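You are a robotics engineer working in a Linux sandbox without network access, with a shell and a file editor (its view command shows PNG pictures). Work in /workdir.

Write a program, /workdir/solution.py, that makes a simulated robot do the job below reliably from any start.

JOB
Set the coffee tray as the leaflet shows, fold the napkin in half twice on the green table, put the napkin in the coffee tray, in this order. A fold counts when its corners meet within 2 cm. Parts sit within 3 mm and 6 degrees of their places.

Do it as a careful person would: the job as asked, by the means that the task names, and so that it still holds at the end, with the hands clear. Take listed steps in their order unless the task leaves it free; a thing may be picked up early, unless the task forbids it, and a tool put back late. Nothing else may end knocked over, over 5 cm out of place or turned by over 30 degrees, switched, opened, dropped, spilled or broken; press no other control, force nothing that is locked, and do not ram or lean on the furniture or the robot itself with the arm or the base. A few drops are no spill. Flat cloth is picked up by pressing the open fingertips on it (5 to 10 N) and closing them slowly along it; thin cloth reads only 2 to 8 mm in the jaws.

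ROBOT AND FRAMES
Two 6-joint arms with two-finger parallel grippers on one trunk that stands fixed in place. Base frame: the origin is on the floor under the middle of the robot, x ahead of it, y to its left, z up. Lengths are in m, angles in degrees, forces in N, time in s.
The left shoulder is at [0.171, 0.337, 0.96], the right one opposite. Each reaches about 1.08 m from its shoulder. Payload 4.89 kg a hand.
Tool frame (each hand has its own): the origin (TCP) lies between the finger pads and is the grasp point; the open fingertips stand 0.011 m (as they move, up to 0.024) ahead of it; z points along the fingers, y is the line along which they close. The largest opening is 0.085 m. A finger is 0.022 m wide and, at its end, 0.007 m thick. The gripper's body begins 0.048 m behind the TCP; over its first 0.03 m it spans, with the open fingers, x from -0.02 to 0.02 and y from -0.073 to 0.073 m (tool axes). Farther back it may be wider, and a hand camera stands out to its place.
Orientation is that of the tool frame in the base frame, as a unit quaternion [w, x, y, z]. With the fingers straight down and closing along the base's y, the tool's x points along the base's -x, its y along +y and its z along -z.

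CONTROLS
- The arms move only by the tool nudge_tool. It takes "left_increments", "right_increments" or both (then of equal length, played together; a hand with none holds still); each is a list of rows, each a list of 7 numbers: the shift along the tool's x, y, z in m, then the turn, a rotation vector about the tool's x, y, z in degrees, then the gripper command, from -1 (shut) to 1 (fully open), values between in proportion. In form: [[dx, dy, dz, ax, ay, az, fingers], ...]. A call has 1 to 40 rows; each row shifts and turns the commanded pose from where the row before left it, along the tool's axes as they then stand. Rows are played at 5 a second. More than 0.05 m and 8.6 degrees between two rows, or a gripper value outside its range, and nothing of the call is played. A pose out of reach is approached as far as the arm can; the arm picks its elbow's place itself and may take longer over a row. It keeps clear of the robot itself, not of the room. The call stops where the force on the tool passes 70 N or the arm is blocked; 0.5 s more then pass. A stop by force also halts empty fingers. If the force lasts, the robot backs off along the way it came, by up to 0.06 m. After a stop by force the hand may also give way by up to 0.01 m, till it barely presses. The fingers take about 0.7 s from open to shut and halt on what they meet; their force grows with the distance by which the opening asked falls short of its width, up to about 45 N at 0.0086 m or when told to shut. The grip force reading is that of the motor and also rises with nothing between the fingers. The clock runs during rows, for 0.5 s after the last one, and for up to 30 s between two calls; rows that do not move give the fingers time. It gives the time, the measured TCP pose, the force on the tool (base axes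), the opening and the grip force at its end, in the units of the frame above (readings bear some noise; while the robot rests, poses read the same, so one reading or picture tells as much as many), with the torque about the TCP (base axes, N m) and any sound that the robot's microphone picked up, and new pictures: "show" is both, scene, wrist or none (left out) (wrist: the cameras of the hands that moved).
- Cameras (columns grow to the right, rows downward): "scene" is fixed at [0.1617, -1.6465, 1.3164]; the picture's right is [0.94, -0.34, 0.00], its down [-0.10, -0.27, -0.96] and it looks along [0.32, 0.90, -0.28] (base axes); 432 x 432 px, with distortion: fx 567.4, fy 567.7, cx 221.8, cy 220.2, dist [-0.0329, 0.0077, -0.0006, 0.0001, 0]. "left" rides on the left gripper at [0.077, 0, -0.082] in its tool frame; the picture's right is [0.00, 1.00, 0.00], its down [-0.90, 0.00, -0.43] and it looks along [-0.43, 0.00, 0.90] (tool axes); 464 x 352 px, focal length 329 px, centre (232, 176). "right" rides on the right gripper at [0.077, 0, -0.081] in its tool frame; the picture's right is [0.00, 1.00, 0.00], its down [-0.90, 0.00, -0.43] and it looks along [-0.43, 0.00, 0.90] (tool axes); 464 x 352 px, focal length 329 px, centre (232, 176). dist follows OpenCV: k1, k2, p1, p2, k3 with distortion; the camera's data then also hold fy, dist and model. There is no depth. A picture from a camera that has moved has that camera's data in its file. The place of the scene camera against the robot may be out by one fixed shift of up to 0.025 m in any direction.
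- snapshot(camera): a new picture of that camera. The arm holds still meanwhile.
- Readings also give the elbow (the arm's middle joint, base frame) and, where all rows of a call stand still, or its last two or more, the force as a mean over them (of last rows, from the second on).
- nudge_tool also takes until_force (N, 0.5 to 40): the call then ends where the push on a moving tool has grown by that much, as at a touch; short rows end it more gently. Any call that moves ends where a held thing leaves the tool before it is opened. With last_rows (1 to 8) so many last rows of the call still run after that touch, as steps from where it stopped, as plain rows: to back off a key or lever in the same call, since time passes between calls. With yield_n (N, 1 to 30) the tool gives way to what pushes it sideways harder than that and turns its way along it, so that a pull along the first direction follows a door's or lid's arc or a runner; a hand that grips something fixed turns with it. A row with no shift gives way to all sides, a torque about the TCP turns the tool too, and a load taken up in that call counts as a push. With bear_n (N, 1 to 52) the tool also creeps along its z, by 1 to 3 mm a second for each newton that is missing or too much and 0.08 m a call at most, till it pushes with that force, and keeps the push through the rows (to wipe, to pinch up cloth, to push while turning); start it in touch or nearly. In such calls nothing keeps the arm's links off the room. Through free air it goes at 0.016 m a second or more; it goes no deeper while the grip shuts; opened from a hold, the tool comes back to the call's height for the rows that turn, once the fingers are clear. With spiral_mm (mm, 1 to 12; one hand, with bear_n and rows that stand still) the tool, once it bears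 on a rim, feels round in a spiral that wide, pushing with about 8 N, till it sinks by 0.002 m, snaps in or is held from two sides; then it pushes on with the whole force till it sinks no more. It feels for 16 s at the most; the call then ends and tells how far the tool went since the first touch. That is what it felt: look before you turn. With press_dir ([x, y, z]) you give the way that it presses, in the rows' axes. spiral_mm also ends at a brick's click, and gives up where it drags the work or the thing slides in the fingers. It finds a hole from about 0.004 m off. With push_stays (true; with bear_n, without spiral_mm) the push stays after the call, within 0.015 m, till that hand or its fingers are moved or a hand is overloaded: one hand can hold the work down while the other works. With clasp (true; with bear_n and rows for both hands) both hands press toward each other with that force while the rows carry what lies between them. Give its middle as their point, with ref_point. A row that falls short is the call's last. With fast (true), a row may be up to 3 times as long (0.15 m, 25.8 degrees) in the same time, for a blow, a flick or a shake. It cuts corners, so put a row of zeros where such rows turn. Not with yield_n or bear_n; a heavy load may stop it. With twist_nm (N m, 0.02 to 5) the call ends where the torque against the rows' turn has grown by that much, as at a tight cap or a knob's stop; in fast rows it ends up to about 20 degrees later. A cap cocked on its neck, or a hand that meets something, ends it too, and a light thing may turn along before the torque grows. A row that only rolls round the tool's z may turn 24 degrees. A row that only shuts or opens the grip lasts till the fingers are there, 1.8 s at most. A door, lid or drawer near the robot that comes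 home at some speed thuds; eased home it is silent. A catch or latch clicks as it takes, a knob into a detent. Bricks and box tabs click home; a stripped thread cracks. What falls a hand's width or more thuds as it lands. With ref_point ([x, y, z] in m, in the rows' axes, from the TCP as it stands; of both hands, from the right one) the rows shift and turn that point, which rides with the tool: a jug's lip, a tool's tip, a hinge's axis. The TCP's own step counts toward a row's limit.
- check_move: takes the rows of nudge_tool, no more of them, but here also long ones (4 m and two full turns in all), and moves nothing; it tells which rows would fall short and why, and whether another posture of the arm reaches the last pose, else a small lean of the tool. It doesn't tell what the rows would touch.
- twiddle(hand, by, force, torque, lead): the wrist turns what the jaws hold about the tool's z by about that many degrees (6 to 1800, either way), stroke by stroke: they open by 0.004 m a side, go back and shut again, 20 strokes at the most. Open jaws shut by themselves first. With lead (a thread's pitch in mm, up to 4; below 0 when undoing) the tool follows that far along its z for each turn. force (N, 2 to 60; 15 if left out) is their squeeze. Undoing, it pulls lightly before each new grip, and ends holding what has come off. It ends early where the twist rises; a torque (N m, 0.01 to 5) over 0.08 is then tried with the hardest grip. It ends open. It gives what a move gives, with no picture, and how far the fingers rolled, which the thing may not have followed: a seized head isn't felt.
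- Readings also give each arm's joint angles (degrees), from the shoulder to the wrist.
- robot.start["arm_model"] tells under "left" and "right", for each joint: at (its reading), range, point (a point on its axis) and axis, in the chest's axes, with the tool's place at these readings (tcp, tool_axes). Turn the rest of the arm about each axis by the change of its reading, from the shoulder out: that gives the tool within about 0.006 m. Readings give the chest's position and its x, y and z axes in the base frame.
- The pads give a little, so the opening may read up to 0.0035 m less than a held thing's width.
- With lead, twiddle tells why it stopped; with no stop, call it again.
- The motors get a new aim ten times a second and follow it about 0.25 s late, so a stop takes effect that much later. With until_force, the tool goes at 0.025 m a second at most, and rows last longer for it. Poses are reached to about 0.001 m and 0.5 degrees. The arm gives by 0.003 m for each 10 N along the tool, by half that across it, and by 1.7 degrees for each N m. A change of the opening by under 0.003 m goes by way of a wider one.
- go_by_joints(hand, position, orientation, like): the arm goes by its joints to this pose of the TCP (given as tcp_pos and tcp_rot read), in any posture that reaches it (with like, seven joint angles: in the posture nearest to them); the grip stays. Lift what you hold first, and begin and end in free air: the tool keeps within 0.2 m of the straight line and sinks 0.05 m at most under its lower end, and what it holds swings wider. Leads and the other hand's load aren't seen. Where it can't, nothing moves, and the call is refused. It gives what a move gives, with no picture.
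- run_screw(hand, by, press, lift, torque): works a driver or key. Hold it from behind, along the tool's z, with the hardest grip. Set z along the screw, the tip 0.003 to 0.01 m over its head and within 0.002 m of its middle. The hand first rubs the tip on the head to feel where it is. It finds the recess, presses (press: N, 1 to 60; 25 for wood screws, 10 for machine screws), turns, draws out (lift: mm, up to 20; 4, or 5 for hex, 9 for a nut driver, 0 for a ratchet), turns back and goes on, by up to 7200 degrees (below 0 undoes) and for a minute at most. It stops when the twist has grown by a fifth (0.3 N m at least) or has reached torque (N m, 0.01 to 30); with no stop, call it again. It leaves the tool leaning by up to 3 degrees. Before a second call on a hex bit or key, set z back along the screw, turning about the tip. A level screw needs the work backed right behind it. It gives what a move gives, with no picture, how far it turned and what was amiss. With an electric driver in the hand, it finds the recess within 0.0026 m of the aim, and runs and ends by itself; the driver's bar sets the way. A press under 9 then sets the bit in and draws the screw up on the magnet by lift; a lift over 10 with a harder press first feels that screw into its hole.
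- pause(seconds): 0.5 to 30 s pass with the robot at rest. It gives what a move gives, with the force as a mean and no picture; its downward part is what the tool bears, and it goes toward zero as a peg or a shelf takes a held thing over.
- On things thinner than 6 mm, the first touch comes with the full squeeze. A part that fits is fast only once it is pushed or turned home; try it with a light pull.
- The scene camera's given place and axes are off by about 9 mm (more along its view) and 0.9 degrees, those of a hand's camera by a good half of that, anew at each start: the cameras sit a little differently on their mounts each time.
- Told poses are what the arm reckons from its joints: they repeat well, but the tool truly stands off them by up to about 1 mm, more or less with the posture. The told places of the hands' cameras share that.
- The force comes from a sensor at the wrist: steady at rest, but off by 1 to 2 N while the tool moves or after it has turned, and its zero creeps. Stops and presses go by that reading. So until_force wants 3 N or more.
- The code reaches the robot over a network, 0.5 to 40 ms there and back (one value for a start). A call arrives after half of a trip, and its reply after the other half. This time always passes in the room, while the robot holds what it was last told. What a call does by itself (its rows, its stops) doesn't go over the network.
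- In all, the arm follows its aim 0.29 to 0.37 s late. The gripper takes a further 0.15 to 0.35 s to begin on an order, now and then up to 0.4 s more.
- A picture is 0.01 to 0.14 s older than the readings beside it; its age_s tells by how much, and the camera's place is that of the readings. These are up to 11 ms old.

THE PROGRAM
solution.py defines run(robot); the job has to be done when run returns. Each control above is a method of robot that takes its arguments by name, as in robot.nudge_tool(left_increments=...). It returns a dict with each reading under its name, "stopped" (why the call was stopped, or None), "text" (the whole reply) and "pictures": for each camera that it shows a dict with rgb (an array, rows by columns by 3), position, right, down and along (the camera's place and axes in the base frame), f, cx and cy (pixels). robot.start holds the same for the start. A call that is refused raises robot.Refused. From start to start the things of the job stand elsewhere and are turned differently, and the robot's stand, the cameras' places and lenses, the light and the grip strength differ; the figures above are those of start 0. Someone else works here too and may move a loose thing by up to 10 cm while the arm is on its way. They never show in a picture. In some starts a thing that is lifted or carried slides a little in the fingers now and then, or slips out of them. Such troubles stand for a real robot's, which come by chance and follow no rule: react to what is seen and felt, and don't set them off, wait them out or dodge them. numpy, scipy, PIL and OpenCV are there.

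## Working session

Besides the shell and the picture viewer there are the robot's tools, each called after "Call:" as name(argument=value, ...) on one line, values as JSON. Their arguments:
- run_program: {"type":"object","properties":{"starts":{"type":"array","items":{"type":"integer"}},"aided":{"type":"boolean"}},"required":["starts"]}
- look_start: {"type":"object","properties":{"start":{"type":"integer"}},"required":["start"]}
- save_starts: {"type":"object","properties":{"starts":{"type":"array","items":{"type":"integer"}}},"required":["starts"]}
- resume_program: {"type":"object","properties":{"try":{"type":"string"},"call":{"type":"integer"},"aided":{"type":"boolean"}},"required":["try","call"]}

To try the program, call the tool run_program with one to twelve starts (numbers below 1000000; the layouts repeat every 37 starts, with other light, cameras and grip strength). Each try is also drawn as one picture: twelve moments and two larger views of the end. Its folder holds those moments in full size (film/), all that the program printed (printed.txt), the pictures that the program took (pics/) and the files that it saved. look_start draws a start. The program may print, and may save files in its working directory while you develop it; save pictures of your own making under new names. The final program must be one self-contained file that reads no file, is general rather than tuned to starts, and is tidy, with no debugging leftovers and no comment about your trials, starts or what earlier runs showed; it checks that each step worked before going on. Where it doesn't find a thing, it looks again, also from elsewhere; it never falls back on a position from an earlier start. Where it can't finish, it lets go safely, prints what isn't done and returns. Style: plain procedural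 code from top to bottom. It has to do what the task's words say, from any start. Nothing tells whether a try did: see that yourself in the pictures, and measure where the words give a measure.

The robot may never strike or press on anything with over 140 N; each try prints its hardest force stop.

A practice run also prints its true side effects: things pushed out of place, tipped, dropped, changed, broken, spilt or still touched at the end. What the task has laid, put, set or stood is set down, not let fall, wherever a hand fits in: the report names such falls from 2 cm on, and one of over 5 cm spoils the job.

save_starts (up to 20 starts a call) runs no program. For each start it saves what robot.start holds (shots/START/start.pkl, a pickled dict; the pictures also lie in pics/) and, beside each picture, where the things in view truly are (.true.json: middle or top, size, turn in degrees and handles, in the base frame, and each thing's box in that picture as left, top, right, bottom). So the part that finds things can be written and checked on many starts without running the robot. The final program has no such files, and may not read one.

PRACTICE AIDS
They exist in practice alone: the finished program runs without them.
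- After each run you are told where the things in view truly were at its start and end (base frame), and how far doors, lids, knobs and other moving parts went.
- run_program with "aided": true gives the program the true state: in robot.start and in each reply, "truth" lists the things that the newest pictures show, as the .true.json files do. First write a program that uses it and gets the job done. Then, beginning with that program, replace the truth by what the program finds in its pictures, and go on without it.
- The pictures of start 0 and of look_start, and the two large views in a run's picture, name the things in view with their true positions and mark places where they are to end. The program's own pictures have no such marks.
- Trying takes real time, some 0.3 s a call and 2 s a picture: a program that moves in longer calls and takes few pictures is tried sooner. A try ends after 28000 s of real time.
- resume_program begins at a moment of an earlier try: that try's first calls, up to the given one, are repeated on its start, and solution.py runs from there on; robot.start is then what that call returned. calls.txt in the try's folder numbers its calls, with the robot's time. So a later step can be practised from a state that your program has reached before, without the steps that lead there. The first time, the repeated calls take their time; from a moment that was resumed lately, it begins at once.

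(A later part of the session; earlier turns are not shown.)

```bash
cd /workdir && cat src/b_vision.py
```

```text
# ------------------------------------------------------------------ vision

def make_view(hand, picture):
    """A picture with its camera, its colours relative to the table's green and the fingers masked out."""
    rgb = picture["rgb"].astype(np.float32)
    logs = np.log(cv2.GaussianBlur(rgb, (0, 0), 0.6) + 4)
    tint = np.dstack([logs[..., 0] - logs[..., 1], logs[..., 2] - logs[..., 1], logs[..., 1]])
    few = tint[::4, ::4].reshape(-1, 3)
    few = few[(few[:, 0] < -0.08) & (few[:, 0] > -0.45) & (few[:, 1] < -0.02) & (few[:, 2] > 3.8)]
    if len(few) > 300 or hand not in state["green"]:
        state["green"][hand] = np.median(few, 0) if len(few) else np.array([-0.18, -0.15, 4.85])
    view = dict(hand=hand, rgb=rgb, tint=(tint - state["green"][hand]).astype(np.float32), f=picture["f"],
                centre=np.array([picture["cx"], picture["cy"]]), told_eye=np.array(picture["position"]),
                told_axes=np.column_stack([picture["right"], picture["down"], picture["along"]]))
    view = mounted(view, state["mount"][hand])
    position, rotation = pose(hand)
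    width = opening(hand)
    hidden = np.zeros(rgb.shape[:2], np.uint8)
    for side in (1, -1):
        finger = [(x * half, side * y, z) for x in (1, -1) for half, y, z in (
            (0.011, width / 2 - 0.001, tip_lead(width)), (0.011, width / 2 + 0.009, tip_lead(width)),
            (0.014, width / 2 + 0.022, tip_lead(width) - 0.04), (0.02, 0.07, -0.05), (0.011, width / 2 - 0.001, -0.04))]
        outline = cv2.convexHull(to_pixels(view, position + finger @ rotation.T).astype(np.int32))
        cv2.fillConvexPoly(hidden, outline, 1)
    view["free"] = 1 - cv2.dilate(hidden, np.ones((7, 7), np.uint8)).astype(np.float32)
    return view


def look(hand):
    reply = state["robot"].snapshot(camera=hand)
    dbg_picture(hand, reply)  #DBG
    return make_view(hand, reply["pictures"][hand])


def mounted(view, mount):
    """The view with its camera shifted and turned on its mount."""
    return dict(view, eye=view["told_eye"] + view["told_axes"] @ mount[:3],
                axes=view["told_axes"] @ Rotation.from_rotvec(mount[3:]).as_matrix())


def to_pixels(view, points):
    local = (np.asarray(points, float) - view["eye"]) @ view["axes"]
    return local[..., :2] / np.maximum(local[..., 2:], 0.01) * view["f"] + view["centre"]


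def to_plane(view, pixels, z):
    flat = (np.asarray(pixels, float) - view["centre"]) / view["f"]
    rays = np.concatenate([flat, np.ones_like(flat[..., :1])], -1) @ view["axes"].T
    return view["eye"] + rays * (z - view["eye"][2]) / np.minimum(rays[..., 2:], -0.01)


def sample(view, image, points):
    """The image's values at a two-dimensional array of points in the room; zero outside the picture."""
    pixels = to_pixels(view, points).astype(np.float32)
    return cv2.remap(image, pixels[..., 0], pixels[..., 1], cv2.INTER_LINEAR)


def grid(centre, half, z, cell):
    steps = np.arange(-half, half + cell / 2, cell)
    x, y = np.meshgrid(centre[0] + steps, centre[1] + steps, indexing="ij")
    return np.dstack([x, y, np.full_like(x, z)])


def ramp(values, low, high):
    return np.clip((values - low) / (high - low), 0, 1)


def colour(view, name):
    """How much each pixel has of a colour, from 0 to 1."""
    red, blue, light = np.moveaxis(view["tint"], 2, 0)
    if name == "green":
        share = ramp(red, 0.16, 0.06) * ramp(abs(blue), 0.2, 0.1)
    elif name == "white":
        share = ramp(red, 0.06, 0.16) * ramp(red, 0.42, 0.32) * ramp(abs(blue - 0.12), 0.2, 0.12) * ramp(light, -2.0, -1.6)
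    elif name == "clay":
        share = ramp(red + 0.4 * blue, 0.40, 0.56) * ramp(blue, 0.06, -0.02)
    elif name == "blue":
        share = ramp(blue - 0.3 * red, 0.16, 0.32)
    elif name == "wood":
        share = ramp(red, 0.2, 0.35) * ramp(blue, -0.03, -0.13)
    else:
        share = ramp(red, 0.72, 0.88) * ramp(blue, -0.08, 0.0)
    return (share * view["free"]).astype(np.float32)


def edge_shifts(view, image, points, normals, reach):
    """How far along each normal the image falls most steeply, by how much, and whether that is in view.

    In an image of several channels any change counts as a fall.
    """
    steps = np.linspace(-reach, reach, 25)
    across = points[:, None] + normals[:, None] * steps[:, None]
    fall = -np.diff(sample(view, image, across), axis=1)
    fall = norm(fall, 2) if fall.ndim == 3 else np.maximum(fall, 0)
    fall = cv2.GaussianBlur(fall, (7, 1), 1.2)
    peak = np.maximum(fall - 0.7 * fall.max(1, keepdims=True), 0)
    peak *= abs(np.arange(24) - fall.argmax(1)[:, None]) <= 4
    shifts = peak @ (steps[1:] + steps[:-1]) / 2 / (peak.sum(1) + 1e-9)
    return shifts, fall.max(1), sample(view, view["free"], across).min(1) > 0.9


def robust_fit(rows, values, weights, scale):
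    """Least squares that lets go of values which disagree by much more than `scale`."""
    trust = weights
    for widen in (6, 3, 1.5, 1, 1):
        fit = np.linalg.solve(rows.T @ (rows * trust[:, None]) + 0.05 * np.eye(rows.shape[1]), rows.T @ (values * trust))
        trust = weights / (1 + ((values - rows @ fit) / (scale * widen)) ** 2) ** 2
    return fit


def calibrate(views, centre):
    """Find how the camera sits on its mount: the napkin's pattern must agree between the views."""
    plan = grid(centre, 0.15, CLOTH_Z, 0.001)
    mount = np.zeros(6)
    for reach in (14, 6, 3):
        placed = [mounted(view, mount) for view in views]
        flats = [sample(view, view["tint"][..., 0] * view["free"], plan) for view in placed]
        pairs = []
        for i in range(len(views)):
            for j in range(min(i, 1) if reach > 10 else i):
                here, there = [], []
                for row in range(35, 270, 25):
                    for column in range(35, 270, 25):
                        patch = flats[i][row - 20:row + 21, column - 20:column + 21]
                        if patch.std() < 0.1 or patch.min() < 0.08:
                            continue
                        window = flats[j][row - 20 - reach:row + 21 + reach, column - 20 - reach:column + 21 + reach]
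                        match = cv2.matchTemplate(window, patch, cv2.TM_CCOEFF_NORMED)
                        a, b = np.unravel_index(match.argmax(), match.shape)
                        if match[a, b] < 0.93 or min(a, b) == 0 or max(a, b) == 2 * reach:
                            continue
                        shift = [k - reach + 0.5 * (m[0] - m[2]) / (m[0] - 2 * m[1] + m[2])
                                 for k, m in ((a, match[a - 1:a + 2, b]), (b, match[a, b - 1:b + 2]))]
                        here.append(plan[row, column])
                        there.append(plan[row, column] + at_height(shift, 0) * 0.001)
                if here:
                    pairs.append((i, j, to_pixels(placed[i], here), to_pixels(placed[j], there)))

        def misfit(trial):
            tried = [mounted(view, trial) for view in views]
            gaps = [(to_plane(tried[i], a, CLOTH_Z) - to_plane(tried[j], b, CLOTH_Z))[:, :2].ravel() * 1000
                    for i, j, a, b in pairs]
            return np.concatenate(gaps + [trial * [100, 100, 100, 50, 50, 50]])

        result = least_squares(misfit, mount, loss="cauchy", f_scale=1.5 if reach > 10 else 0.5, x_scale=0.001)
        mount = result.x
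    dbg("calibrated", len(result.fun), np.median(abs(result.fun)), mount[:3] * 1000, np.degrees(mount[3:]))  #DBG
    return mount if len(result.fun) > 150 and np.median(abs(result.fun)) < 0.5 else None


def rim_strength(view, kind, feet):
    """For each of some feet, how well the picture's edges run along the rims of a part that stands there."""
    height, radius = PARTS[kind]["height"], PARTS[kind]["mouth"]
    rims = [(height, radius), (0.007, PART_RADIUS) if kind == "lid" else (height, radius - 0.003)]
    points = feet[:, None] + np.concatenate([EZ * z + size * RING for z, size in rims])
    image = np.log(cv2.GaussianBlur(view["rgb"], (0, 0), 0.8) + 12)
    reach = np.tile(RING, (2, 1)) * (0.0004 + norm(feet.mean(0) - view["eye"]) / view["f"])
    across, along = (norm(sample(view, image, points + step) - sample(view, image, points - step), 2)
                     for step in (reach, np.cross(EZ, reach)))
    seen = np.minimum(sample(view, view["free"], points + reach), sample(view, view["free"], points - reach)) > 0.99
    strength = np.tanh(np.maximum(across - along, 0) / 0.25) * seen
    facing = np.tile(RING, (2, 1)) @ direction(heading(view["eye"] - feet.mean(0))) > 0.7
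    return np.sqrt(strength.sum(1) / (seen.sum(1) + 30) * strength[:, facing].mean(1))


def top_colour(view, kind, feet):
    """For each of some feet, how much of a part's colour lies where its top would be."""
    part = PARTS[kind]
    radii = {"lid": [0.018], "beaker": [0.022, 0.014]}.get(kind, [part["mouth"] - 0.002])
    ring = EZ * (0.01 if kind == "lid" else part["height"]) + np.concatenate([size * RING[::4] for size in radii])
    share = cv2.dilate(colour(view, part["colour"]), np.ones((3, 3), np.uint8))
    return np.concatenate([sample(view, share, some[:, None] + ring).mean(1)
                           for some in np.array_split(feet, len(feet) // 20000 + 1)])


def locate(view, kind, near, half):
    """Find an upright part about a place by its rims; give its foot and how clear it is."""
    for half, cell in ((half, 0.0015), (0.0015, 0.0003)):
        feet = grid(near, half, near[2], cell).reshape(-1, 3)
        clear = rim_strength(view, kind, feet) * np.sqrt(top_colour(view, kind, feet))
        near = feet[clear.argmax()]
    return near, clear.max() * (1.25 if kind == "lid" else 1)


def is_hollow(view, top):
    """Whether a round clay top at this place is dark inside, as the open pot is and the lid is not."""
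    inside = top + np.array([0.011, 0.014, 0.017])[:, None, None] * RING
    return np.percentile(sample(view, view["tint"][..., 2], inside), 25) < -0.75


def find_parts(view, kinds):
    """The parts that stand upright in a view, best first, as (clearness, kind, foot)."""
    feet = on_ground(grid(to_plane(view, view["centre"], TABLE_Z), 0.33, TABLE_Z, 0.003).reshape(-1, 3))
    feet = feet[(feet[:, 0] > state["edge"]) & (feet[:, 0] < state["edge"] + 0.55)]
    found = []
    for kind in set(kinds):
        share = top_colour(view, kind, feet)
        likely = feet[np.argsort(-share)[:min(4000, (share > 0.6).sum())]]
        strength = rim_strength(view, kind, likely) if len(likely) else []
        for _ in range(8):
            if max(strength, default=0) < 0.15:
                break
            foot, clear = locate(view, kind, likely[strength.argmax()], 0.003)
            strength[norm((likely - foot)[:, :2], 1) < 0.03] = 0
            top = foot + EZ * (0.008 if kind == "lid" else 0.045)
            likeness = PARTS[kind]["colour"] != "clay" or is_hollow(view, top) == (kind == "sugar pot")
            if clear > 0.45 and likeness and not is_placed(foot):
                found.append((clear, kind, foot))
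    return distinct(found)


def is_placed(foot):
    return any(norm((foot - in_tray(place, z))[:2]) < 0.03 and foot[2] < z + 0.03 for _, place, z in state["placed"])


def distinct(found):
    kept = []
    for clear, kind, foot in sorted(found, key=lambda entry: -entry[0]):
        if all(norm((foot - other)[:2]) > 0.04 for _, _, other in kept):
            kept.append((clear, kind, foot))
    return kept


def mosaic(views, name, plan):
    """The share of a colour at each point of a plan, over the views that see the point, and how many do."""
    seen = sum(sample(view, view["free"], plan) for view in views)
    return sum(sample(view, colour(view, name), plan) for view in views) / np.maximum(seen, 0.5), seen


def largest_patch(mask):
    count, labels, sizes, _ = cv2.connectedComponentsWithStats(mask.astype(np.uint8))
    return labels == 1 + sizes[1:, cv2.CC_STAT_AREA].argmax() if count > 1 else labels > 0


def box_around(points):
    """Middle, turn (within 45 degrees of straight) and sides of the smallest box round some points."""
    middle, sides, angle = cv2.minAreaRect(points[:, :2].astype(np.float32))
    quarters = round(angle / 90)
    return np.array(middle), angle - 90 * quarters, np.roll(sides, quarters)


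def find_tray(views):
    """The tray's place and turn, or None."""
    plan = grid([0.9, -0.25], 0.5, TRAY_TOP_Z, 0.004)
    wood = cv2.morphologyEx(mosaic(views, "wood", plan)[0], cv2.MORPH_OPEN, np.ones((3, 3), np.uint8))
    points = plan[largest_patch(wood > 0.5)]
    if len(points) < 1500:
        return None
    middle, yaw, sides = box_around(points)
    return np.array([*middle, yaw]) if abs(sides - 2 * TRAY_HALF).max() < 0.03 else None


def fit_tray(views, tray, first_reach=0.008):
    """Draw the tray's rim and pockets onto the pictures; give its pose and the share of the rim that fits."""
    along = np.linspace(-0.92, 0.92, 40)[:, None]
    sides = [(normal * TRAY_HALF + along * normal[::-1] * TRAY_HALF, np.tile(normal, (40, 1)))
             for normal in np.array([[1.0, 0], [-1, 0], [0, 1], [0, -1]])]
    ring = RING[::2, :2]
    pockets = [(place + POCKET_RADIUS * ring, ring) for _, place, z in LEAFLET if z == TRAY_FLOOR_Z]
    places, outward = (np.pad(np.concatenate(part), ((0, 0), (0, 1))) for part in zip(*sides, *pockets))
    on_rim = np.arange(len(places)) < 160
    for reach in (first_reach, first_reach / 2, 0.004, 0.003):
        rows, values, weights, counted = [], [], [], []
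        for view in views:
            arms, normals = places @ turn(EZ, tray[2]).T, outward @ turn(EZ, tray[2]).T
            points = arms + at_height(tray, TRAY_TOP_Z)
            points[on_rim & (((view["eye"] - points) * normals).sum(1) > 0), 2] = TABLE_Z
            shifts, fall, seen = edge_shifts(view, view["rgb"], points, normals, reach)
            if reach > 0.004:
                shifts, fall, seen = edge_shifts(view, colour(view, "wood"), points, normals, reach)
                fall = fall * 30 * on_rim
            rows.append(np.column_stack([normals[:, :2], np.cross(arms, normals)[:, 2] / 0.14]))
            values.append(shifts)
            weights.append(seen * ramp(fall, 0.6, 2.0))
            counted.append(seen & on_rim)
        rows, values, weights, counted = (np.concatenate(part) for part in (rows, values, weights, counted))
        step = robust_fit(rows, values, weights, max(reach / 5, 0.0006))
        tray = tray + step * [1, 1, np.degrees(1 / 0.14)]
    good = counted & (weights > 0.5) & (abs(values - rows @ step) < 0.0015)
    return tray, good.sum() / max(counted.sum(), 60)


def find_table_edge(views, near_y):
    """Where the green table begins in x, about this y, or None."""
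    xs = np.arange(0.4, 0.95, 0.002)
    plan = np.dstack(np.broadcast_arrays(xs[None], near_y + np.linspace(-0.2, 0.2, 41)[:, None], TABLE_Z))
    green, seen = mosaic(views, "green", plan)
    rises = (green[:, 6:] > 0.8) & (green[:, :-6] < 0.2) & (seen[:, :-6] > 0.5) & (np.cumsum(green, 1)[:, :-6] < 2)
    if rises.any(1).sum() < 8:
        return None
    points = plan[:, 0].copy()
    points[:, 0] = np.median(xs[rises.argmax(1)][rises.any(1)]) + 0.004
    fits = [edge_shifts(view, view["rgb"], points, np.tile(EX, (41, 1)), 0.008) for view in views]
    return points[0, 0] + np.median(np.concatenate([shifts[seen] for shifts, _, seen in fits]))
```

```bash
cd /workdir && cat src/c_survey.py src/d_parts.py
```

```text
# ------------------------------------------------------------------ survey

def look_at(hand, target, distance, yaw=0.0, tilt=-10.0):
    """Look at a point from this distance, leaning the hand further out where the arm needs it."""
    for lean in np.arange(tilt, 40, 5.0):
        rotation = downward(yaw, lean)
        position = target - rotation @ (distance * CAMERA_ALONG + CAMERA_PLACE)
        position[2] = max(position[2], TRAVEL_Z)
        if stretch(hand, position, rotation) < REACH - 0.01:
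            break
    while stretch(hand, position, rotation) > REACH - 0.01:
        position = position - 0.01 * direction(from_shoulder(hand, position))
    move({hand: way_to(hand, position, rotation, OPEN)}, step=0.048, swing=8.4, hold=1)
    return look(hand)


def cloth_mask(views, plan):
    """Where a plan shows the checked cloth."""
    cell = plan[1, 0, 0] - plan[0, 0, 0]
    red, seen = mosaic(views, "red", plan)
    bare = mosaic(views, "green", plan)[0] + mosaic(views, "wood", plan)[0]
    near = cv2.dilate((red > 0.5).astype(np.uint8), np.ones((2 * int(0.021 / cell) + 1,) * 2, np.uint8))
    mask = (near > 0) & (bare < 0.5) & (seen > 0.5)
    return largest_patch(cv2.morphologyEx(mask.astype(np.uint8), cv2.MORPH_OPEN, np.ones((3, 3), np.uint8)))


def napkin_box(views):
    """Middle, turn and sides of the napkin, or None."""
    plan = grid([0.85, 0.0], 0.5, CLOTH_Z, 0.003)
    points = plan[cloth_mask(views, plan)]
    return box_around(points) if len(points) > 1000 else None


def survey_table():
    """Find the tray, the napkin and the table's edge, and calibrate both cameras over the napkin."""
    park("left")
    views = []
    for count, (x, y) in enumerate([(0.8, -0.3), (0.8, 0.0), (0.95, -0.15), (0.8, -0.55), (0.8, 0.2), (0.65, -0.15)]):
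        views.append(look_at("right", np.array([x, y, TABLE_Z]), 0.5, tilt=-5))
        tray, box = find_tray(views), napkin_box(views)
        if count and tray is not None and box is not None and min(box[2]) > NAPKIN - 0.02:
            break
    else:
        raise RuntimeError("the tray and the spread napkin were not both found")
    middle = at_height(box[0], CLOTH_Z)
    for hand in ("right", "left"):
        park(OTHER[hand])
        seen = []
        for shift in (0.0, 0.04, -0.04):
            for yaw, tilt, distance, aside in ((0, -10, 0.36, 0), (-60, -10, 0.3, 0), (0, -20, 0.24, 0.05),
                                               (60, -10, 0.3, 0), (90, -10, 0.3, 0), (0, 0, 0.3, -0.1)):
                target = middle + [shift - 0.05, SIDE[hand] * (0.02 - aside), 0]
                seen.append(look_at(hand, target, distance, SIDE[hand] * yaw, tilt))
            mount = calibrate(seen[-6:], middle)
            if mount is not None:
                break
        else:
            raise RuntimeError(f"the {hand} camera could not be calibrated")
        state["mount"][hand] = mount
    views = [mounted(view, state["mount"][view["hand"]]) for view in views + seen]
    state["tray"] = fit_tray(views[:2], tray, 0.02)[0]
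    state["napkin"] = napkin_box(views)
    state["edge"] = find_table_edge(views, middle[1])
    dbg("survey", state["tray"], state["napkin"], state["edge"])  #DBG
    if state["edge"] is None:
        raise RuntimeError("the table's edge was not found")


def survey_parts():
    """Look over the table until all parts that are not yet in the tray are found."""
    wanted = [kind for kind, _, _ in LEAFLET[len(state["placed"]):]]
    left_of_napkin = state["napkin"][0][1] + NAPKIN / 2
    found = []
    spots = [("left", 0.2, 0.12, 0), ("left", 0.2, 0.36, 0), ("left", 0.36, 0.25, 0), ("left", 0.12, 0.25, 30),
             ("left", 0.2, -0.1, -30), ("left", 0.25, 0.55, 0), ("right", 0.2, -0.2, 0), ("right", 0.2, -0.45, 0)]
    for count, (hand, ahead, aside, yaw) in enumerate(spots):
        park(OTHER[hand])
        view = look_at(hand, np.array([state["edge"] + ahead, left_of_napkin + aside, TABLE_Z]), 0.42, yaw, -5)
        found += find_parts(view, wanted)
        parts = []
        for clear, kind, foot in distinct(found):
            if sum(part["kind"] == kind for part in parts) < wanted.count(kind):
                parts.append(dict(kind=kind, foot=foot, clear=clear))
        if count and sum(part["clear"] > CLEAR for part in parts) == len(wanted):
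            break
    state["loose"] = parts
    dbg_parts(parts)  #DBG


def is_known(foot, but=None):
    return any(norm((foot - part["foot"])[:2]) < 0.02 for part in state["loose"] if part is not but)


def find_again(hand, part, spot):
    """Look for a part that has slipped out of the fingers or been moved; failing that, forget where all parts were."""
    for yaw in (0, 45):
        view = look_at(hand, at_height(spot, TABLE_Z), 0.36, SIDE[hand] * -yaw)
        for clear, _, foot in find_parts(view, [part["kind"]]):
            if clear > CLEAR and not is_known(foot, part):
                dbg("RES found again", part["kind"], clear, foot)  #DBG
                part["foot"] = foot
                return
    state["loose"] = []


# ------------------------------------------------------------ the coffee set

def obstacles(but=None):
    """Rows of x, y and top height for the parts that stand about."""
    feet = [(part["kind"], part["foot"]) for part in state["loose"] if part is not but]
    feet += [(kind, in_tray(place, z)) for kind, place, z in state["placed"]]
    return np.array([foot + EZ * PARTS[kind]["height"] for kind, foot in feet] + [[9, 9, 0]])


def hand_points(width):
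    """Points on the outside of the fingers, the gripper's body and its camera, in the tool frame."""
    points = [(x, side * (width / 2 + 0.007 + 0.024 * depth ** 0.7), tip_lead(width) * (1 - depth) - 0.048 * depth)
              for x in (-0.012, 0, 0.012) for side in (1, -1) for depth in np.linspace(0, 1, 6)]
    points += [(x, y, -0.05) for x in (-0.02, 0.02) for y in np.linspace(-0.07, 0.07, 7)]
    points += [(x, y, -0.08) for x in (-0.04, 0.04) for y in (-0.04, 0, 0.04)]
    points += [(x, y, z) for x, z in ((0.05, -0.075), (0.075, -0.065), (0.1, -0.06), (0.112, -0.09))
               for y in (-0.025, 0, 0.025)]
    return np.array(points)


def clearance(position, rotation, width, tops):
    points = (position + hand_points(width) @ rotation.T)[:, None]
    beside = norm(points[..., :2] - tops[:, :2], 2) - PART_RADIUS
    above = points[..., 2] - tops[:, 2]
    return np.where(above > 0, np.hypot(np.maximum(beside, 0), above), beside).min()


def hold_position(kind, foot, rotation):
    """Where the TCP is when the hand holds a part that stands on this foot."""
    part = PARTS[kind]
    lean = np.hypot(*rotation[:2, 2])
    return foot + EZ * (part["hold"] + 0.008 * lean) - rotation[:, 2] * (tip_lead(part["width"]) - part["past"])


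def plan_hold(hand, kind, foot, tilts, tops, play_room=0.024):
    """The best way to have the hand round a part, as (merit, yaw, tilt), or None."""
    outward = from_shoulder(hand, foot)
    plans = []
    for tilt in tilts:
        for swing in range(-90, 91, 10):
            rotation = downward(outward + swing, tilt)
            position = hold_position(kind, foot, rotation)
            if stretch(hand, position, rotation) < REACH:
                room = clearance(position, rotation, PARTS[kind]["width"] + play_room, tops)
                if room > 0.003:
                    plans.append((min(room, 0.018) - 0.0003 * tilt - 0.00004 * abs(swing), outward + swing, tilt))
    return max(plans, default=None)


def plan_pick(hand, part):
    tilts = (0, 7, 14, 21) if hand == "right" else (0, 7, 14, 21, 28, 35, 42)
    return plan_hold(hand, part["kind"], part["foot"], tilts, obstacles(part))


def pick(hand, part):
    """Take a part from where it stands; give the hand's tilt, or None where it is not held."""
    kind, width = part["kind"], PARTS[part["kind"]]["width"]
    park(OTHER[hand])
    for _ in range(4):
        plan = plan_pick(hand, part)
        if plan is None:
            return None
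        rotation = downward(*plan[1:])
        above = hold_position(kind, part["foot"], rotation) + EZ * 0.09
        move({hand: way_to(hand, above, rotation, OPEN)}, hold=1)
        view = look(hand)
        foot, clear = locate(view, kind, part["foot"], 0.015)
        if clear < 0.55:
            dbg("RES not there", kind, clear, foot, part["foot"])  #DBG
            find_again(hand, part, part["foot"])
            return None
        if any(sure > 0.75 and not is_known(other) for sure, _, other in find_parts(view, PARTS)):
            dbg("RES stranger", find_parts(view, PARTS))  #DBG
            state["loose"] = []
            return None
        shift, part["foot"] = norm(foot - part["foot"]), foot
        if shift < 0.005:
            break
    dbg_found(hand, part, clear, plan)  #DBG
    position = hold_position(kind, part["foot"], rotation)
    move({hand: [(position + EZ * 0.07, None, width + 0.024)]}, step=0.02)
    if not try_move({hand: [(position, None, None)]}, step=0.01, hold=1, until_force=8):
        move({hand: [(None, None, width - 0.011)]}, rows=5, hold=2)
        dbg_held(hand, "gripped")  #DBG
        if abs(opening(hand) + 0.0007 - width) < 0.004:
            return plan[2]
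    let_go(hand, width)
    find_again(hand, part, part["foot"])
    return None


def let_go(hand, width):
    move({hand: [(None, None, width + 0.014)]}, rows=3, hold=2)
    move({hand: [(pose(hand)[0] + EZ * 0.045, None, None)]}, step=0.012)
    move({hand: [(at_height(pose(hand)[0], max(TRAVEL_Z, pose(hand)[0][2])), None, OPEN)]})


def held_foot(hand, kind):
    position, rotation = pose(hand)
    return position - hold_position(kind, np.zeros(3), rotation)


def set_down(hand, part):
    """Lower the held part until it stands, and let go."""
    foot = on_ground(held_foot(hand, part["kind"]))
    position = hold_position(part["kind"], foot, pose(hand)[1])
    try_move({hand: [(position - EZ * 0.004, None, None)]}, step=0.005, until_force=4)
    dbg_held(hand, "set down")  #DBG
    let_go(hand, PARTS[part["kind"]]["width"])
    part["foot"] = foot


def slide_in_fingers(view, kind):
    """How far the held part has slid down in the fingers."""
    slides = np.arange(-0.003, 0.034, 0.0005)
    strength = rim_strength(view, kind, held_foot(view["hand"], kind) - slides[:, None] * EZ)
    slide = slides[strength.argmax()]
    return slide if strength.max() > 0.28 and slide > (0.006 if kind == "lid" else 0.003) else 0.0


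def low_way(hand, part, end, rotation):
    """The (foot, rotation) pairs that take the held part to a place: low, and round or over what stands about."""
    kind, start, tops = part["kind"], part["foot"], obstacles(part)
    across = direction(heading(end - start) + 90)
    ways = []
    for share, aside in [(0.5, 0)] + [(share, aside) for share in (0.1, 0.3) for aside in (-0.1, -0.05, 0.05, 0.1)]:
        via = start + share * (end - start) + aside * across
        first, second = norm(via - start), norm(end - via)
        count = int((first + second) / 0.02) + 8
        gone = np.linspace(0, first + second, count + 1)
        feet = np.column_stack([np.interp(gone, [0, first, first + second], axis) for axis in zip(start, via, end)])
        aims = [pose(hand)[1]] + [aim for _, aim, _ in line((start, pose(hand)[1], 0), (end, rotation, 0), count)]
        for foot, aim in zip(feet, aims):
            under = [TRAY_TOP_Z if off_tray(foot) < 0.04 else TABLE_Z, *tops[norm(tops[:, :2] - foot[:2], 1) < 0.062, 2]]
            foot[2] = max(under) + 0.016 if kind == "lid" else max(TRAY_TOP_Z, *under) + 0.024
            while clearance(hold_position(kind, foot, aim), aim, PARTS[kind]["width"], tops) < 0.006:
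                foot[2] += 0.01
        feet[:, 2] = (feet[:, 2] - 1.5 * np.maximum(abs(gone - gone[:, None]) - 0.02, 0)).max(1)
        span = max(stretch(hand, hold_position(kind, foot, aim), aim) for foot, aim in zip(feet, aims))
        if not aside or span < REACH and via[0] > state["edge"] + 0.05:
            ways.append((gone[-1] * (feet[:, 2].mean() - TABLE_Z + 0.03), list(zip(feet, aims))))
    return min(ways, key=lambda way: way[0])[1]


def carry(hand, part, foot, rotation):
    """Bring the held part over a place; give how far it has slid in the fingers, or None where it did not arrive.

    A part that has slid far is set down to be taken anew; one that has slipped out is looked for.
    """
    kind, width = part["kind"], PARTS[part["kind"]]["width"]
    way = low_way(hand, part, foot, rotation)
    before_tray = max(1, sum(off_tray(foot) > 0.04 for foot, _ in way))
    slide = 0.0
    for leg in (way[:1], way[1:before_tray], way[before_tray:]):
        if not leg:
            continue
        stops = [(hold_position(kind, foot + EZ * slide, aim), aim, None) for foot, aim in leg]
        stopped = try_move({hand: stops}, step=0.012 if kind in ("lid", "carafe") else 0.022, hold=1)
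        here = held_foot(hand, kind)
        if opening(hand) < width - 0.005:
            dbg("RES LOST", kind, here, stopped)  #DBG
            let_go(hand, width)
            find_again(hand, part, here)
            return None
        slide = slide_in_fingers(look(hand), kind)
        dbg_held(hand, "carried %.1f" % (slide * 1000), new=False)  #DBG
        free = norm(obstacles(part)[:, :2] - here[:2], 1).min() > 0.06 and off_tray(here) > 0.03
        if stopped or slide > 0.012 and free:
            dbg("RES SLID", kind, stopped)  #DBG
            set_down(hand, part)
            return None
    return slide


def relay_spot(part, tilt):
    """A bare spot beside the napkin where the left hand can set a part down and the right hand can take it."""
    middle, yaw, sides = state["napkin"]
    tops = obstacles(part)
    spots = []
    for x in state["edge"] + np.arange(0.04, 0.3, 0.015):
        for y in middle[1] + np.arange(0.16, 0.42, 0.015):
            foot = np.array([x, y, TABLE_Z])
            if outside(foot, middle, yaw, sides / 2) > 0.036 and norm(tops[:, :2] - foot[:2], 1).min() > 0.066:
                spots.append((norm(foot[:2] - [0.06, -0.42]), x, y))
    plans = []
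    for _, x, y in sorted(spots)[:40]:
        foot = np.array([x, y, TABLE_Z])
        take = plan_hold("right", part["kind"], foot, (0, 7, 14, 21), tops)
        give = take and plan_hold("left", part["kind"], foot, (tilt,), tops, 0.014)
        if give:
            plans.append((take[0] + min(give[0] + 0.0003 * tilt, 0.012), x, y, give[1]))
            if plans[-1][0] > 0.027:
                break
    return max(plans, default=None)


def hand_over(part):
    """Move a part that the right hand cannot reach to where it can."""
    plan = plan_pick("left", part)
    if plan is None or relay_spot(part, plan[2]) is None:
        raise RuntimeError(f"the {part['kind']} cannot be reached")
    tilt = pick("left", part)
    if tilt is None:
        return
    _, x, y, yaw = relay_spot(part, tilt)
    if carry("left", part, np.array([x, y, TABLE_Z]), downward(yaw, tilt)) is not None:
        set_down("left", part)


def look_at_tray():
    """Look at the tray, which shifts easily, and note where it stands."""
    view = look_at("right", in_tray((0, 0.02), TRAY_TOP_Z), 0.36)
    tray, fit = fit_tray([view], state["tray"])
    if fit < 0.83:
        views = [view, look_at("right", in_tray((0, 0), TRAY_TOP_Z), 0.52, tilt=-5)]
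        tray = find_tray(views)
        if tray is None:
            raise RuntimeError("the tray was not found again")
        tray = fit_tray(views, tray, 0.02)[0]
    dbg("tray", tray, fit)  #DBG
    state["tray"] = tray
    return view


def press_home(part, foot):
    """Press a part into its place with the fingertips; give by how much it still stands too high."""
    kind, width = part["kind"], PARTS[part["kind"]]["press"]
    tops = obstacles(part)
    rotation = downward(*plan_hold("right", kind, foot, (0, 7, 14, 21), tops[norm(tops[:, :2] - foot[:2], 1) > 0.02], 0)[1:])
    position = tips_at(foot + EZ * PARTS[kind]["height"], rotation, width)
    move({"right": way_to("right", position + EZ * 0.022, rotation, width)}, hold=1)
    try_move({"right": [(position - EZ * 0.006, None, None)]}, step=0.003, until_force=12)
    high = pose("right")[0][2] - position[2]
    dbg("RES press", kind, round(high * 1000, 1), state["reply"]["right_ft_force"], state["reply"]["stopped"])  #DBG
    move({"right": [(position + EZ * 0.04, None, None)]}, step=0.015)
    return high


def seat(part, place, z):
    """Take a part with the right hand and set it into its place; tell whether it sits there."""
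    kind = part["kind"]
    tilt = pick("right", part)
    if tilt is None:
        return False
    foot = in_tray(place, z)
    tops = obstacles(part)
    plan = plan_hold("right", kind, foot, (tilt,), tops[norm(tops[:, :2] - foot[:2], 1) > 0.02], 0.014)
    rotation = downward(plan[1], tilt)
    slide = carry("right", part, foot, rotation)
    if slide is None:
        return False
    position = hold_position(kind, foot + EZ * slide, rotation)
    try_move({"right": [(position - EZ * 0.004, None, None)]}, step=0.005, until_force=4)
    short = pose("right")[0][2] - position[2]
    dbg("RES insert", kind, round(short * 1000, 1), state["reply"]["right_ft_force"])  #DBG
    if short > 0.002:
        try_move({"right": [(None, None, None)]}, rows=5, bear_n=8, spiral_mm=4, press_dir=(-rotation[2]).tolist())
        dbg("RES spiral", kind, round((pose("right")[0][2] - position[2]) * 1000, 1), state["reply"]["stopped"])  #DBG
    dbg_held("right", "seated", foot)  #DBG
    let_go("right", PARTS[kind]["width"])
    view = look_at_tray()
    part["foot"] = in_tray(place, z)
    dbg_seated(view, kind, foot)  #DBG
    if short > 0.0012 or slide:
        high = press_home(part, part["foot"])
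        view = look_at_tray()
        dbg_seated(view, kind, foot)  #DBG
        part["foot"] = in_tray(place, z + max(high, 0))
    seen, clear = locate(view, kind, part["foot"], 0.008)
    dbg("RES check", kind, round(clear, 2), _mm(seen - part["foot"]))  #DBG
    if clear < 0.4:
        find_again("right", part, foot)
        return False
    return part["foot"][2] < z + 0.0025


def set_tray():
    for kind, place, z in LEAFLET:
        for _ in range(10):
            if not any(part["kind"] == kind for part in state["loose"]):
                survey_parts()
            parts = [part for part in state["loose"] if part["kind"] == kind]
            if not parts:
                raise RuntimeError(f"no {kind} was found standing on the table")
            part = min(parts, key=lambda part: norm(part["foot"][:2] - [0.06, -0.42]))
            if plan_pick("right", part) is None:
                hand_over(part)
            elif seat(part, place, z):
                state["placed"].append((kind, place, z))
                state["loose"] = [other for other in state["loose"] if other is not part]
                break
        else:
            raise RuntimeError(f"the {kind} could not be set in its place")
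```

```bash
cd /workdir && cat src/e_cloth.py src/z_main.py
```

```text
# -------------------------------------------------------------- the napkin

def cloth_corners(views, middle, from_x=0.0):
    """Corners of the cloth that lies about a place, beyond `from_x`: near left, near right, far right, far left.

    A corner that is hidden or out of view is NaN.
    """
    plan = grid(middle, 0.25, CLOTH_Z, 0.001)
    mask = cloth_mask(views, plan) & (plan[..., 0] > max(from_x, state["edge"] + 0.004))
    if mask.sum() < 3000:
        return None
    contours = cv2.findContours(mask.astype(np.uint8), cv2.RETR_EXTERNAL, cv2.CHAIN_APPROX_NONE)[0]
    columns, rows = max(contours, key=len)[:, 0].T
    rim = plan[rows, columns, :2]
    middle, yaw, sides = box_around(rim)
    axes = turn(EZ, yaw)[:2, :2]
    corners = []
    for signs in np.array([(-1, 1), (-1, -1), (1, -1), (1, 1)]):
        inward = sides / 2 - (rim - middle) @ axes * signs
        inward = inward[(inward < np.minimum(0.08, sides / 2 + 0.01)).all(1)]
        if not len(inward):
            return None
        tip = inward[inward.sum(1).argmin()]
        lines = []
        for k in (0, 1):
            side = inward[inward[:, 1 - k] - tip[1 - k] > abs(inward[:, k] - tip[k]) + 0.004]
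            lines.append(np.polyfit(side[:, 1 - k], side[:, k], 1) if len(side) > 15 else (0, tip[k]))
        meeting = np.linalg.solve([[1, -lines[0][0]], [-lines[1][0], 1]], [lines[0][1], lines[1][1]])
        corner = at_height(middle + axes @ ((sides / 2 - meeting) * signs), CLOTH_Z)
        corners.append(corner if mosaic(views, "red", corner + 0.006 * RING[None])[1].min() > 0.5 else corner * np.nan)
    return np.array(corners)


def cloth_sides(corners):
    """Lengths of the near, right, far and left sides."""
    return norm(corners - np.roll(corners, -1, 0), 1)


def look_at_cloth(middle, distance, wanted):
    """The cloth's corners, looked for again from farther off and from aside until `wanted` agrees with them."""
    hand = "right" if middle[1] < 0.1 else "left"
    park(OTHER[hand])
    views = []
    for farther, yaw in ((0, 0), (0.1, 0), (0, 40)):
        views.append(look_at(hand, at_height(middle, CLOTH_Z) + 0.02 * EX, distance + farther, -SIDE[hand] * yaw, -20))
        corners = cloth_corners(views, middle)
        dbg_cloth(corners)  #DBG
        if corners is not None and not np.isnan(corners).any() and wanted(corners):
            return corners
        box = napkin_box(views)
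        middle = middle if box is None else box[0]
    return None


def work_cloth(stops, holding=True, **options):
    """Move while touching or holding the cloth; its shifting may stop a call, which then goes on."""
    paths = route(stops, **options)
    for _ in range(6):
        stopped = play(paths)
        if holding and min(opening(hand) for hand in paths) < 0.0007:
            raise RuntimeError("the napkin slipped from the fingers")
        if not stopped:
            return
        if "held thing" not in stopped:
            break
        hand, (position, rotation) = next((hand, pose(hand)) for hand in paths)
        reached = np.argmin([norm(goal - position) + 0.05 * norm(aim - rotation) for goal, aim, _ in paths[hand]])
        paths = {hand: path[reached + 1:] or path[-1:] for hand, path in paths.items()}
    raise RuntimeError("a move with the napkin was cut short: " + stopped)


def shifted(hands, shift, width=None):
    return {hand: [(pose(hand)[0] + shift, None, width)] for hand in hands}


def joined(stops):
    """One list of stops for each hand from a series of single stops."""
    stops = list(stops)
    return {hand: [stop[hand][0] for stop in stops] for hand in stops[0]}


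def release(hands, width, away):
    work_cloth(shifted(hands, 0, width), False, rows=2, hold=2)
    work_cloth(shifted(hands, away), False, step=0.01)
    work_cloth(shifted(hands, EZ * 0.09), False)


def bearing(hands, force):
    """The reading at which hands that are now in free air will bear with this force; the zero shifts as they turn."""
    return float(max(1, force + np.mean([state["reply"][hand + "_ft_force"][2] for hand in hands])))


def slide_cloth(start, end, yaw, turned):
    """Bear on the cloth with the open fingertips and slide it over the table, turning it as it goes."""
    rotations = [downward(yaw), downward(yaw + 1.015 * turned)]
    hand = min(SIDE, key=lambda hand: max(stretch(hand, at_height(point, 0.76), rotations[0]) for point in (start, end))
               + 0.05 * SIDE[hand])
    park(OTHER[hand])
    move({hand: way_to(hand, tips_at(at_height(start, 0.8), rotations[0], 0.08), rotations[0], 0.08)}, hold=1)
    force = bearing([hand], 6)
    work_cloth({hand: [(tips_at(at_height(start, 0.748), rotations[0], 0.08), None, None)]}, False, step=0.02, hold=1)
    try_move(shifted([hand], 0), rows=8, bear_n=force)
    dbg("RES bear", pose(hand)[0], state["reply"][hand + "_ft_force"])  #DBG
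    work_cloth({hand: [(at_height(end, pose(hand)[0][2]), rotations[1], None)]}, False, step=0.01, swing=5, hold=2)
    work_cloth(shifted([hand], EZ * 0.06), False, step=0.02)


def pinch_up():
    """Press the open fingertips on flat cloth and close them slowly along it; tell whether both hands hold one pleat."""
    force = bearing(SIDE, 6)
    move({hand: [(at_height(pose(hand)[0], 0.745 + tip_lead(PINCH)), None, None)] for hand in SIDE}, step=0.02, hold=1)
    try_move(shifted(SIDE, 0), rows=5, bear_n=force)
    for _ in range(4):
        state["grip"].update({hand: min(PINCH, opening(hand)) for hand in SIDE})
        rows = max(1, round(max(state["grip"].values()) / 0.005))
        if not try_move(shifted(SIDE, 0, 0), rows=rows, hold=1, bear_n=force):
            break
    try_move(shifted(SIDE, EZ * 0.0025, 0), hold=3)
    try_move(shifted(SIDE, EZ * 0.012, 0), step=0.003, hold=1)
    dbg("RES pinch", [opening(hand) for hand in SIDE])  #DBG
    return all(opening(hand) > 0.001 for hand in SIDE)


def is_spread(corners):
    return abs(cloth_sides(corners) - NAPKIN).max() < 0.025


def take_by_sides():
    """Pinch up the middle of both side edges, after drawing the napkin nearer if they are out of reach."""
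    middle = at_height(state["napkin"][0], CLOTH_Z)
    for _ in range(5):
        corners = look_at_cloth(middle, 0.48, is_spread)
        if corners is None:
            raise RuntimeError("the napkin does not lie spread out")
        middle, ends = corners.mean(0), {"left": corners[[0, 3]].mean(0), "right": corners[[1, 2]].mean(0)}
        yaw = heading(ends["left"] - ends["right"])
        spots = {hand: at_height(end - SIDE[hand] * 0.015 * direction(yaw), TRAVEL_Z + 0.02) for hand, end in ends.items()}
        excess = max(stretch(hand, spot, downward()) for hand, spot in spots.items()) - REACH
        if excess > 0:
            slide_cloth(middle - EX * 0.08, middle - EX * (0.1 + excess), 0, 0)
            middle = middle - EX * (0.02 + excess)
            continue
        for hand in sorted(spots, key=lambda hand: norm(pose(hand)[0] - middle)):
            move({hand: way_to(hand, spots[hand], downward(yaw - 90 + SIDE[hand] * 90), PINCH)}, hold=1)
        again = cloth_corners([look(hand) for hand in SIDE], middle)
        dbg_cloth(again)  #DBG
        if again is None or (norm(again - corners, 1) < 0.012).sum() < 2:
            continue
        if pinch_up():
            return
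        move(shifted(SIDE, 0, PINCH), rows=4)
        move(shifted(SIDE, EZ * 0.12))
    raise RuntimeError("the napkin could not be pinched up")


def first_fold():
    """Lift the napkin by its side edges till its halves hang together, and lay it down toward the robot."""
    take_by_sides()
    left, right = (pose(hand)[0] for hand in SIDE)
    y = max((left[1] + right[1]) / 2, state["tray"][1] + TRAY_HALF[1] + 0.18)
    crease = np.array([min(state["edge"] + 0.1, 0.71), y, 0.752])

    def held(ahead, up, pitch):
        rotations = {hand: turn(EY, pitch) @ downward(SIDE[hand] * 90) for hand in SIDE}
        return {hand: [(crease + [ahead, SIDE[hand] * norm(left - right) / 2, up] - rotation[:, 2] * tip_lead(0), rotation, 0)]
                for hand, rotation in rotations.items()}

    work_cloth(shifted(SIDE, EZ * 0.12, 0), step=0.02)
    work_cloth(held(0.18, 0.178, -10), step=0.02, swing=5, hold=4)
    dbg_rel("free", at_height(crease + [.18, 0, 0], .74))  #DBG
    work_cloth(held(0.18, 0.153, -10), step=0.012, hold=2)
    work_cloth(joined(held(0.17 * share, 0.128 * share, 15 * share - 25) for share in np.linspace(1, 0, 19)),
               step=0.012, hold=1)
    release(SIDE, 0.025, np.array([-0.025, 0, 0.05]))
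    strip = look_at_cloth(crease + EX * NAPKIN / 4, 0.36,
                          lambda found: abs(cloth_sides(found) - [NAPKIN, NAPKIN / 2] * 2).max() < 0.025)
    if strip is None:
        raise RuntimeError("the first fold did not come out even")
    return strip


def bring_to_edge(corners, length, y):
    """Give the folded cloth a quarter turn to the left and slide it till its near end juts over the table's edge."""
    goal = np.array([state["edge"] - OVERHANG + length / 2, y, CLOTH_Z])
    middle, yaw = corners.mean(0), heading(corners[0] + corners[3] - corners[1] - corners[2]) - 90
    slide_cloth(middle, goal - EX * 0.002, yaw - (0 if length > NAPKIN * 0.75 else 45), 90 - yaw)
    for _ in range(4):
        corners = look_at_cloth(goal + EX * 0.02, 0.36, lambda found: abs(cloth_sides(found)[2] - NAPKIN / 2) < 0.03)
        if corners is None:
            break
        far = corners[2:].mean(0)
        yaw = heading(corners[2] + corners[3] - corners[0] - corners[1])
        middle = far - direction(yaw) * length / 2
        dbg("RES at edge", _mm(middle - goal), round(yaw, 1))  #DBG
        if abs(middle[0] - goal[0]) < 0.006 and abs(middle[1] - y) < 0.015 and abs(yaw) < (3 if length > 0.2 else 6):
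            return corners
        slide_cloth(middle, goal + EX * 0.003, yaw + 90 * (length > 0.2), -yaw)
    raise RuntimeError("the folded napkin could not be slid to the table's edge")


def upper_side(rotation):
    return rotation[:, 1] * np.sign(rotation[2, 1])


def clamp_at_edge(jaws):
    """Close the jaws on cloth that droops over the table's edge; `jaws` holds each hand's y and rotation.

    The lower finger rises straight up along the edge, so that it lifts the cloth and does not fold it under.
    """
    def lower_tip(back, z, width):
        return {hand: [(np.array([state["edge"] - back, y, z]) + upper_side(rotation) * width / 2
                        - rotation[:, 2] * tip_lead(width), rotation, width)] for hand, (y, rotation) in jaws.items()}

    for hand, (stop,) in lower_tip(0.07, 0.82, 0.08).items():
        move({hand: way_to(hand, *stop)})
    move(lower_tip(0.07, 0.704, 0.08), step=0.025)
    move(lower_tip(0.011, 0.704, 0.08), step=0.015, hold=1)
    widths = np.linspace(0.076, 0, 20)
    backs, heights = (np.interp(widths, [0, 0.024, 0.08], values) for values in ([SHORT, 0.009, 0.011], [0.744, 0.742, 0.704]))
    work_cloth(joined(map(lower_tip, backs, heights, widths)), False, hold=4)
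    dbg("RES clamp", [opening(hand) for hand in jaws], [state["reply"][hand + "_ft_force"] for hand in jaws])  #DBG
    if min(opening(hand) for hand in jaws) < 0.001:
        raise RuntimeError("the napkin's edge was missed")


def jaw(hand, pitch):
    """Jaws that close across the strip's end, splayed outward so that both hands fit side by side."""
    return turn(EY, pitch) @ turn(EX, -SIDE[hand] * 16) @ downward(-SIDE[hand] * 90)


def second_fold(strip):
    """Turn the strip to point away from the robot, take its near end in both hands and lay it on the far end."""
    y = max(state["tray"][1] + TRAY_HALF[1] + 0.2, -0.02)
    corners = bring_to_edge(strip, NAPKIN, y)
    edge = state["edge"]
    held = edge - SHORT - (corners[2:, 0].mean() - STRIP_LENGTH)
    ys = {"left": corners[0, 1] - 0.022, "right": corners[0, 1] - 0.128}
    clamp_at_edge({hand: (ys[hand], jaw(hand, -58)) for hand in SIDE})

    def tips(hand, x, z, pitch, aside=0.0):
        rotation = jaw(hand, pitch)
        return np.array([x, ys[hand] + aside, z]) - rotation[:, 2] * tip_lead(0), rotation, 0

    radius, apex = NAPKIN / 2 - held, edge + 0.03
    work_cloth({hand: [tips(hand, edge - 0.005, 0.77, -55), tips(hand, apex - 0.045, TABLE_Z + 0.9 * radius, -25),
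                       tips(hand, apex, TABLE_Z + radius + 0.012, -5)] for hand in SIDE}, step=0.012, swing=5, hold=2)
    far = cloth_corners([look(hand) for hand in SIDE], np.array([apex + 0.1, y]), apex + 0.08)
    dbg_cloth(far)  #DBG
    if far is None or np.isnan(far[3]).any():
        raise RuntimeError("the strip's far end was not seen")
    end, aside = far[3, 0] - 0.010 - held, far[3, 1] - corners[0, 1] + 0.001
    pitch = next((pitch for pitch in (15, 10, 5, 0)
                  if all(stretch(hand, *tips(hand, end + 0.03, 0.79, pitch, aside)[:2]) < REACH for hand in SIDE)), -5)
    dbg("RES apex", "held", held, "end", end, "aside", aside, "pitch", pitch)  #DBG
    arc = []
    for share in np.arange(1, 13) / 12:
        ahead, up = np.sin(share * np.pi / 2), np.cos(share * np.pi / 2)
        bulge = 0.7 + 0.3 / (ahead + up)
        arc.append((apex + (end - apex) * bulge * ahead, 0.757 + (radius - 0.005) * bulge * up,
                    -5 + (pitch + 5) * share, aside * share))
    work_cloth({hand: [tips(hand, *stop) for stop in arc] for hand in SIDE}, hold=2)
    release(SIDE, 0.018, np.array([0.024, 0, 0.032]))
    square = look_at_cloth(np.array([end + held - NAPKIN / 4, y]), 0.32,
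                           lambda found: abs(cloth_sides(found) - NAPKIN / 2).max() < 0.025)
    if square is None:
        raise RuntimeError("the second fold did not come out even")
    return square


def lay_in_tray(square):
    """Take the folded napkin by its open side, let it hang and lay it into the tray's recess."""
    corners = bring_to_edge(square, SQUARE_LENGTH, state["tray"][1] + TRAY_HALF[1] + 0.15)
    free = corners[2:, 0].mean() - state["edge"] + SHORT
    aside = 0.026
    park("left")
    clamp_at_edge({"right": (corners[:2, 1].mean() + aside, downward(0, 55) @ turn(EZ, 90))})
    start = pose("right")[0] + pose("right")[1][:, 2] * tip_lead(0)

    def tips(point, yaw, tilt):
        rotation = downward(yaw, tilt) @ turn(EZ, 90)
        return point - rotation[:, 2] * tip_lead(0), rotation, 0

    quarter = np.radians(np.linspace(5, 90, 16))
    work_cloth({"right": [tips(start + [0.7 * free * (1 - np.cos(angle)), 0, (free + 0.02) * np.sin(angle)],
                               0, 55 - 35 * angle / quarter[-1]) for angle in quarter]})
    work_cloth(shifted(["right"], EZ * 0.11), step=0.025, hold=2)

    def over_recess(before, z, tilt):
        return tips(in_tray(RECESS + [-aside, before - 0.053], z), 90 + state["tray"][2], tilt)

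    work_cloth({"right": [over_recess(0.135, 0.985, 20)]}, step=0.025, swing=5, hold=3)
    dbg_truth("hang")  #DBG
    work_cloth({"right": [over_recess(0.135, TRAY_FLOOR_Z + free + 0.005, 20)]}, step=0.02, hold=2)
    dbg_side()  #DBG
    work_cloth({"right": [over_recess(0.135 * share, 0.757 + (free - 0.006) * share, 47 - 27 * share)
                          for share in np.linspace(0.95, 0, 20)]}, hold=1)
    dbg_truth("laid")  #DBG
    rotation = pose("right")[1]
    work_cloth(shifted(["right"], upper_side(rotation) * 0.008, 0.02), False, rows=3)
    release(["right"], 0.02, -rotation[:, 2] * 0.05)


# ----------------------------------------------------------------- the job

def check_tray():
    """See that every part still stands in its place and that the napkin lies folded within the recess."""
    view = look_at_tray()
    dbg_truth("in tray")  #DBG
    plan = grid(in_tray(RECESS, 0), 0.16, TRAY_TOP_Z, 0.002)
    cloth = plan[cv2.morphologyEx(mosaic([view], "red", plan)[0], cv2.MORPH_OPEN, np.ones((3, 3), np.uint8)) > 0.5]
    dbg("RES final", len(cloth), len(cloth) and (box_around(cloth), outside(cloth, in_tray(RECESS, 0), state["tray"][2], RECESS_HALF).max()))  #DBG
    if len(cloth) < 200 or outside(cloth, in_tray(RECESS, 0), state["tray"][2], RECESS_HALF).max() > 0.01:
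        raise RuntimeError("the napkin does not lie within the tray's recess")
    if abs(box_around(cloth)[2] - NAPKIN / 2).max() > 0.035:
        raise RuntimeError("the napkin did not stay folded")
    for kind, place, z in LEAFLET[1:]:
        foot, clear = locate(view, kind, in_tray(place, z), 0.008)
        dbg("RES final", kind, round(clear, 2), _mm(foot - in_tray(place, z)))  #DBG
        if clear < 0.35 or norm(foot - in_tray(place, z)) > 0.005:
            raise RuntimeError(f"the {kind} was not seen in its place at the end")


def stand_down():
    """Lower whatever is held until it rests, let go and draw the hands back."""
    holding = [hand for hand in SIDE if opening(hand) > state["grip"][hand] + 0.001]
    if holding:
        drop = min(pose(hand)[0][2] for hand in holding) - TABLE_Z - 0.02
        try_move(shifted(holding, -EZ * max(drop, 0)), step=0.01, until_force=5)
    for hand in SIDE:
        if pose(hand)[0][2] < TRAVEL_Z - 0.002:
            try_move(shifted([hand], 0, min(OPEN, opening(hand) + 0.016)), rows=3, hold=2)
            try_move(shifted([hand], -0.07 * pose(hand)[1][:, 2]), step=0.012)


def run(robot):
    state.update(robot=robot, pose={}, green={}, loose=[], placed=[], grip={hand: OPEN for hand in SIDE},
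                 mount={hand: np.zeros(6) for hand in SIDE})
    take_reply(robot.start, {})
    dbg_begin(robot)  #DBG
    to_do = ["set the coffee tray", "fold the napkin twice", "lay the napkin in the tray"]
    try:
        survey_table()
        set_tray()
        to_do.pop(0)
        square = second_fold(first_fold())
        to_do.pop(0)
        lay_in_tray(square)
        check_tray()
        print("Done: the tray is set and the folded napkin lies in it.")
    except (RuntimeError, robot.Refused) as trouble:
        print(f"Stopped because {trouble}. Not done: {', '.join(to_do)}.")
        dbg("RES ERR", trouble)  #DBG
        stand_down()
    for hand in SIDE:
        try_move({hand: way_to(hand, rest_place(hand), downward(), OPEN)}, step=0.048, swing=8.4)
```

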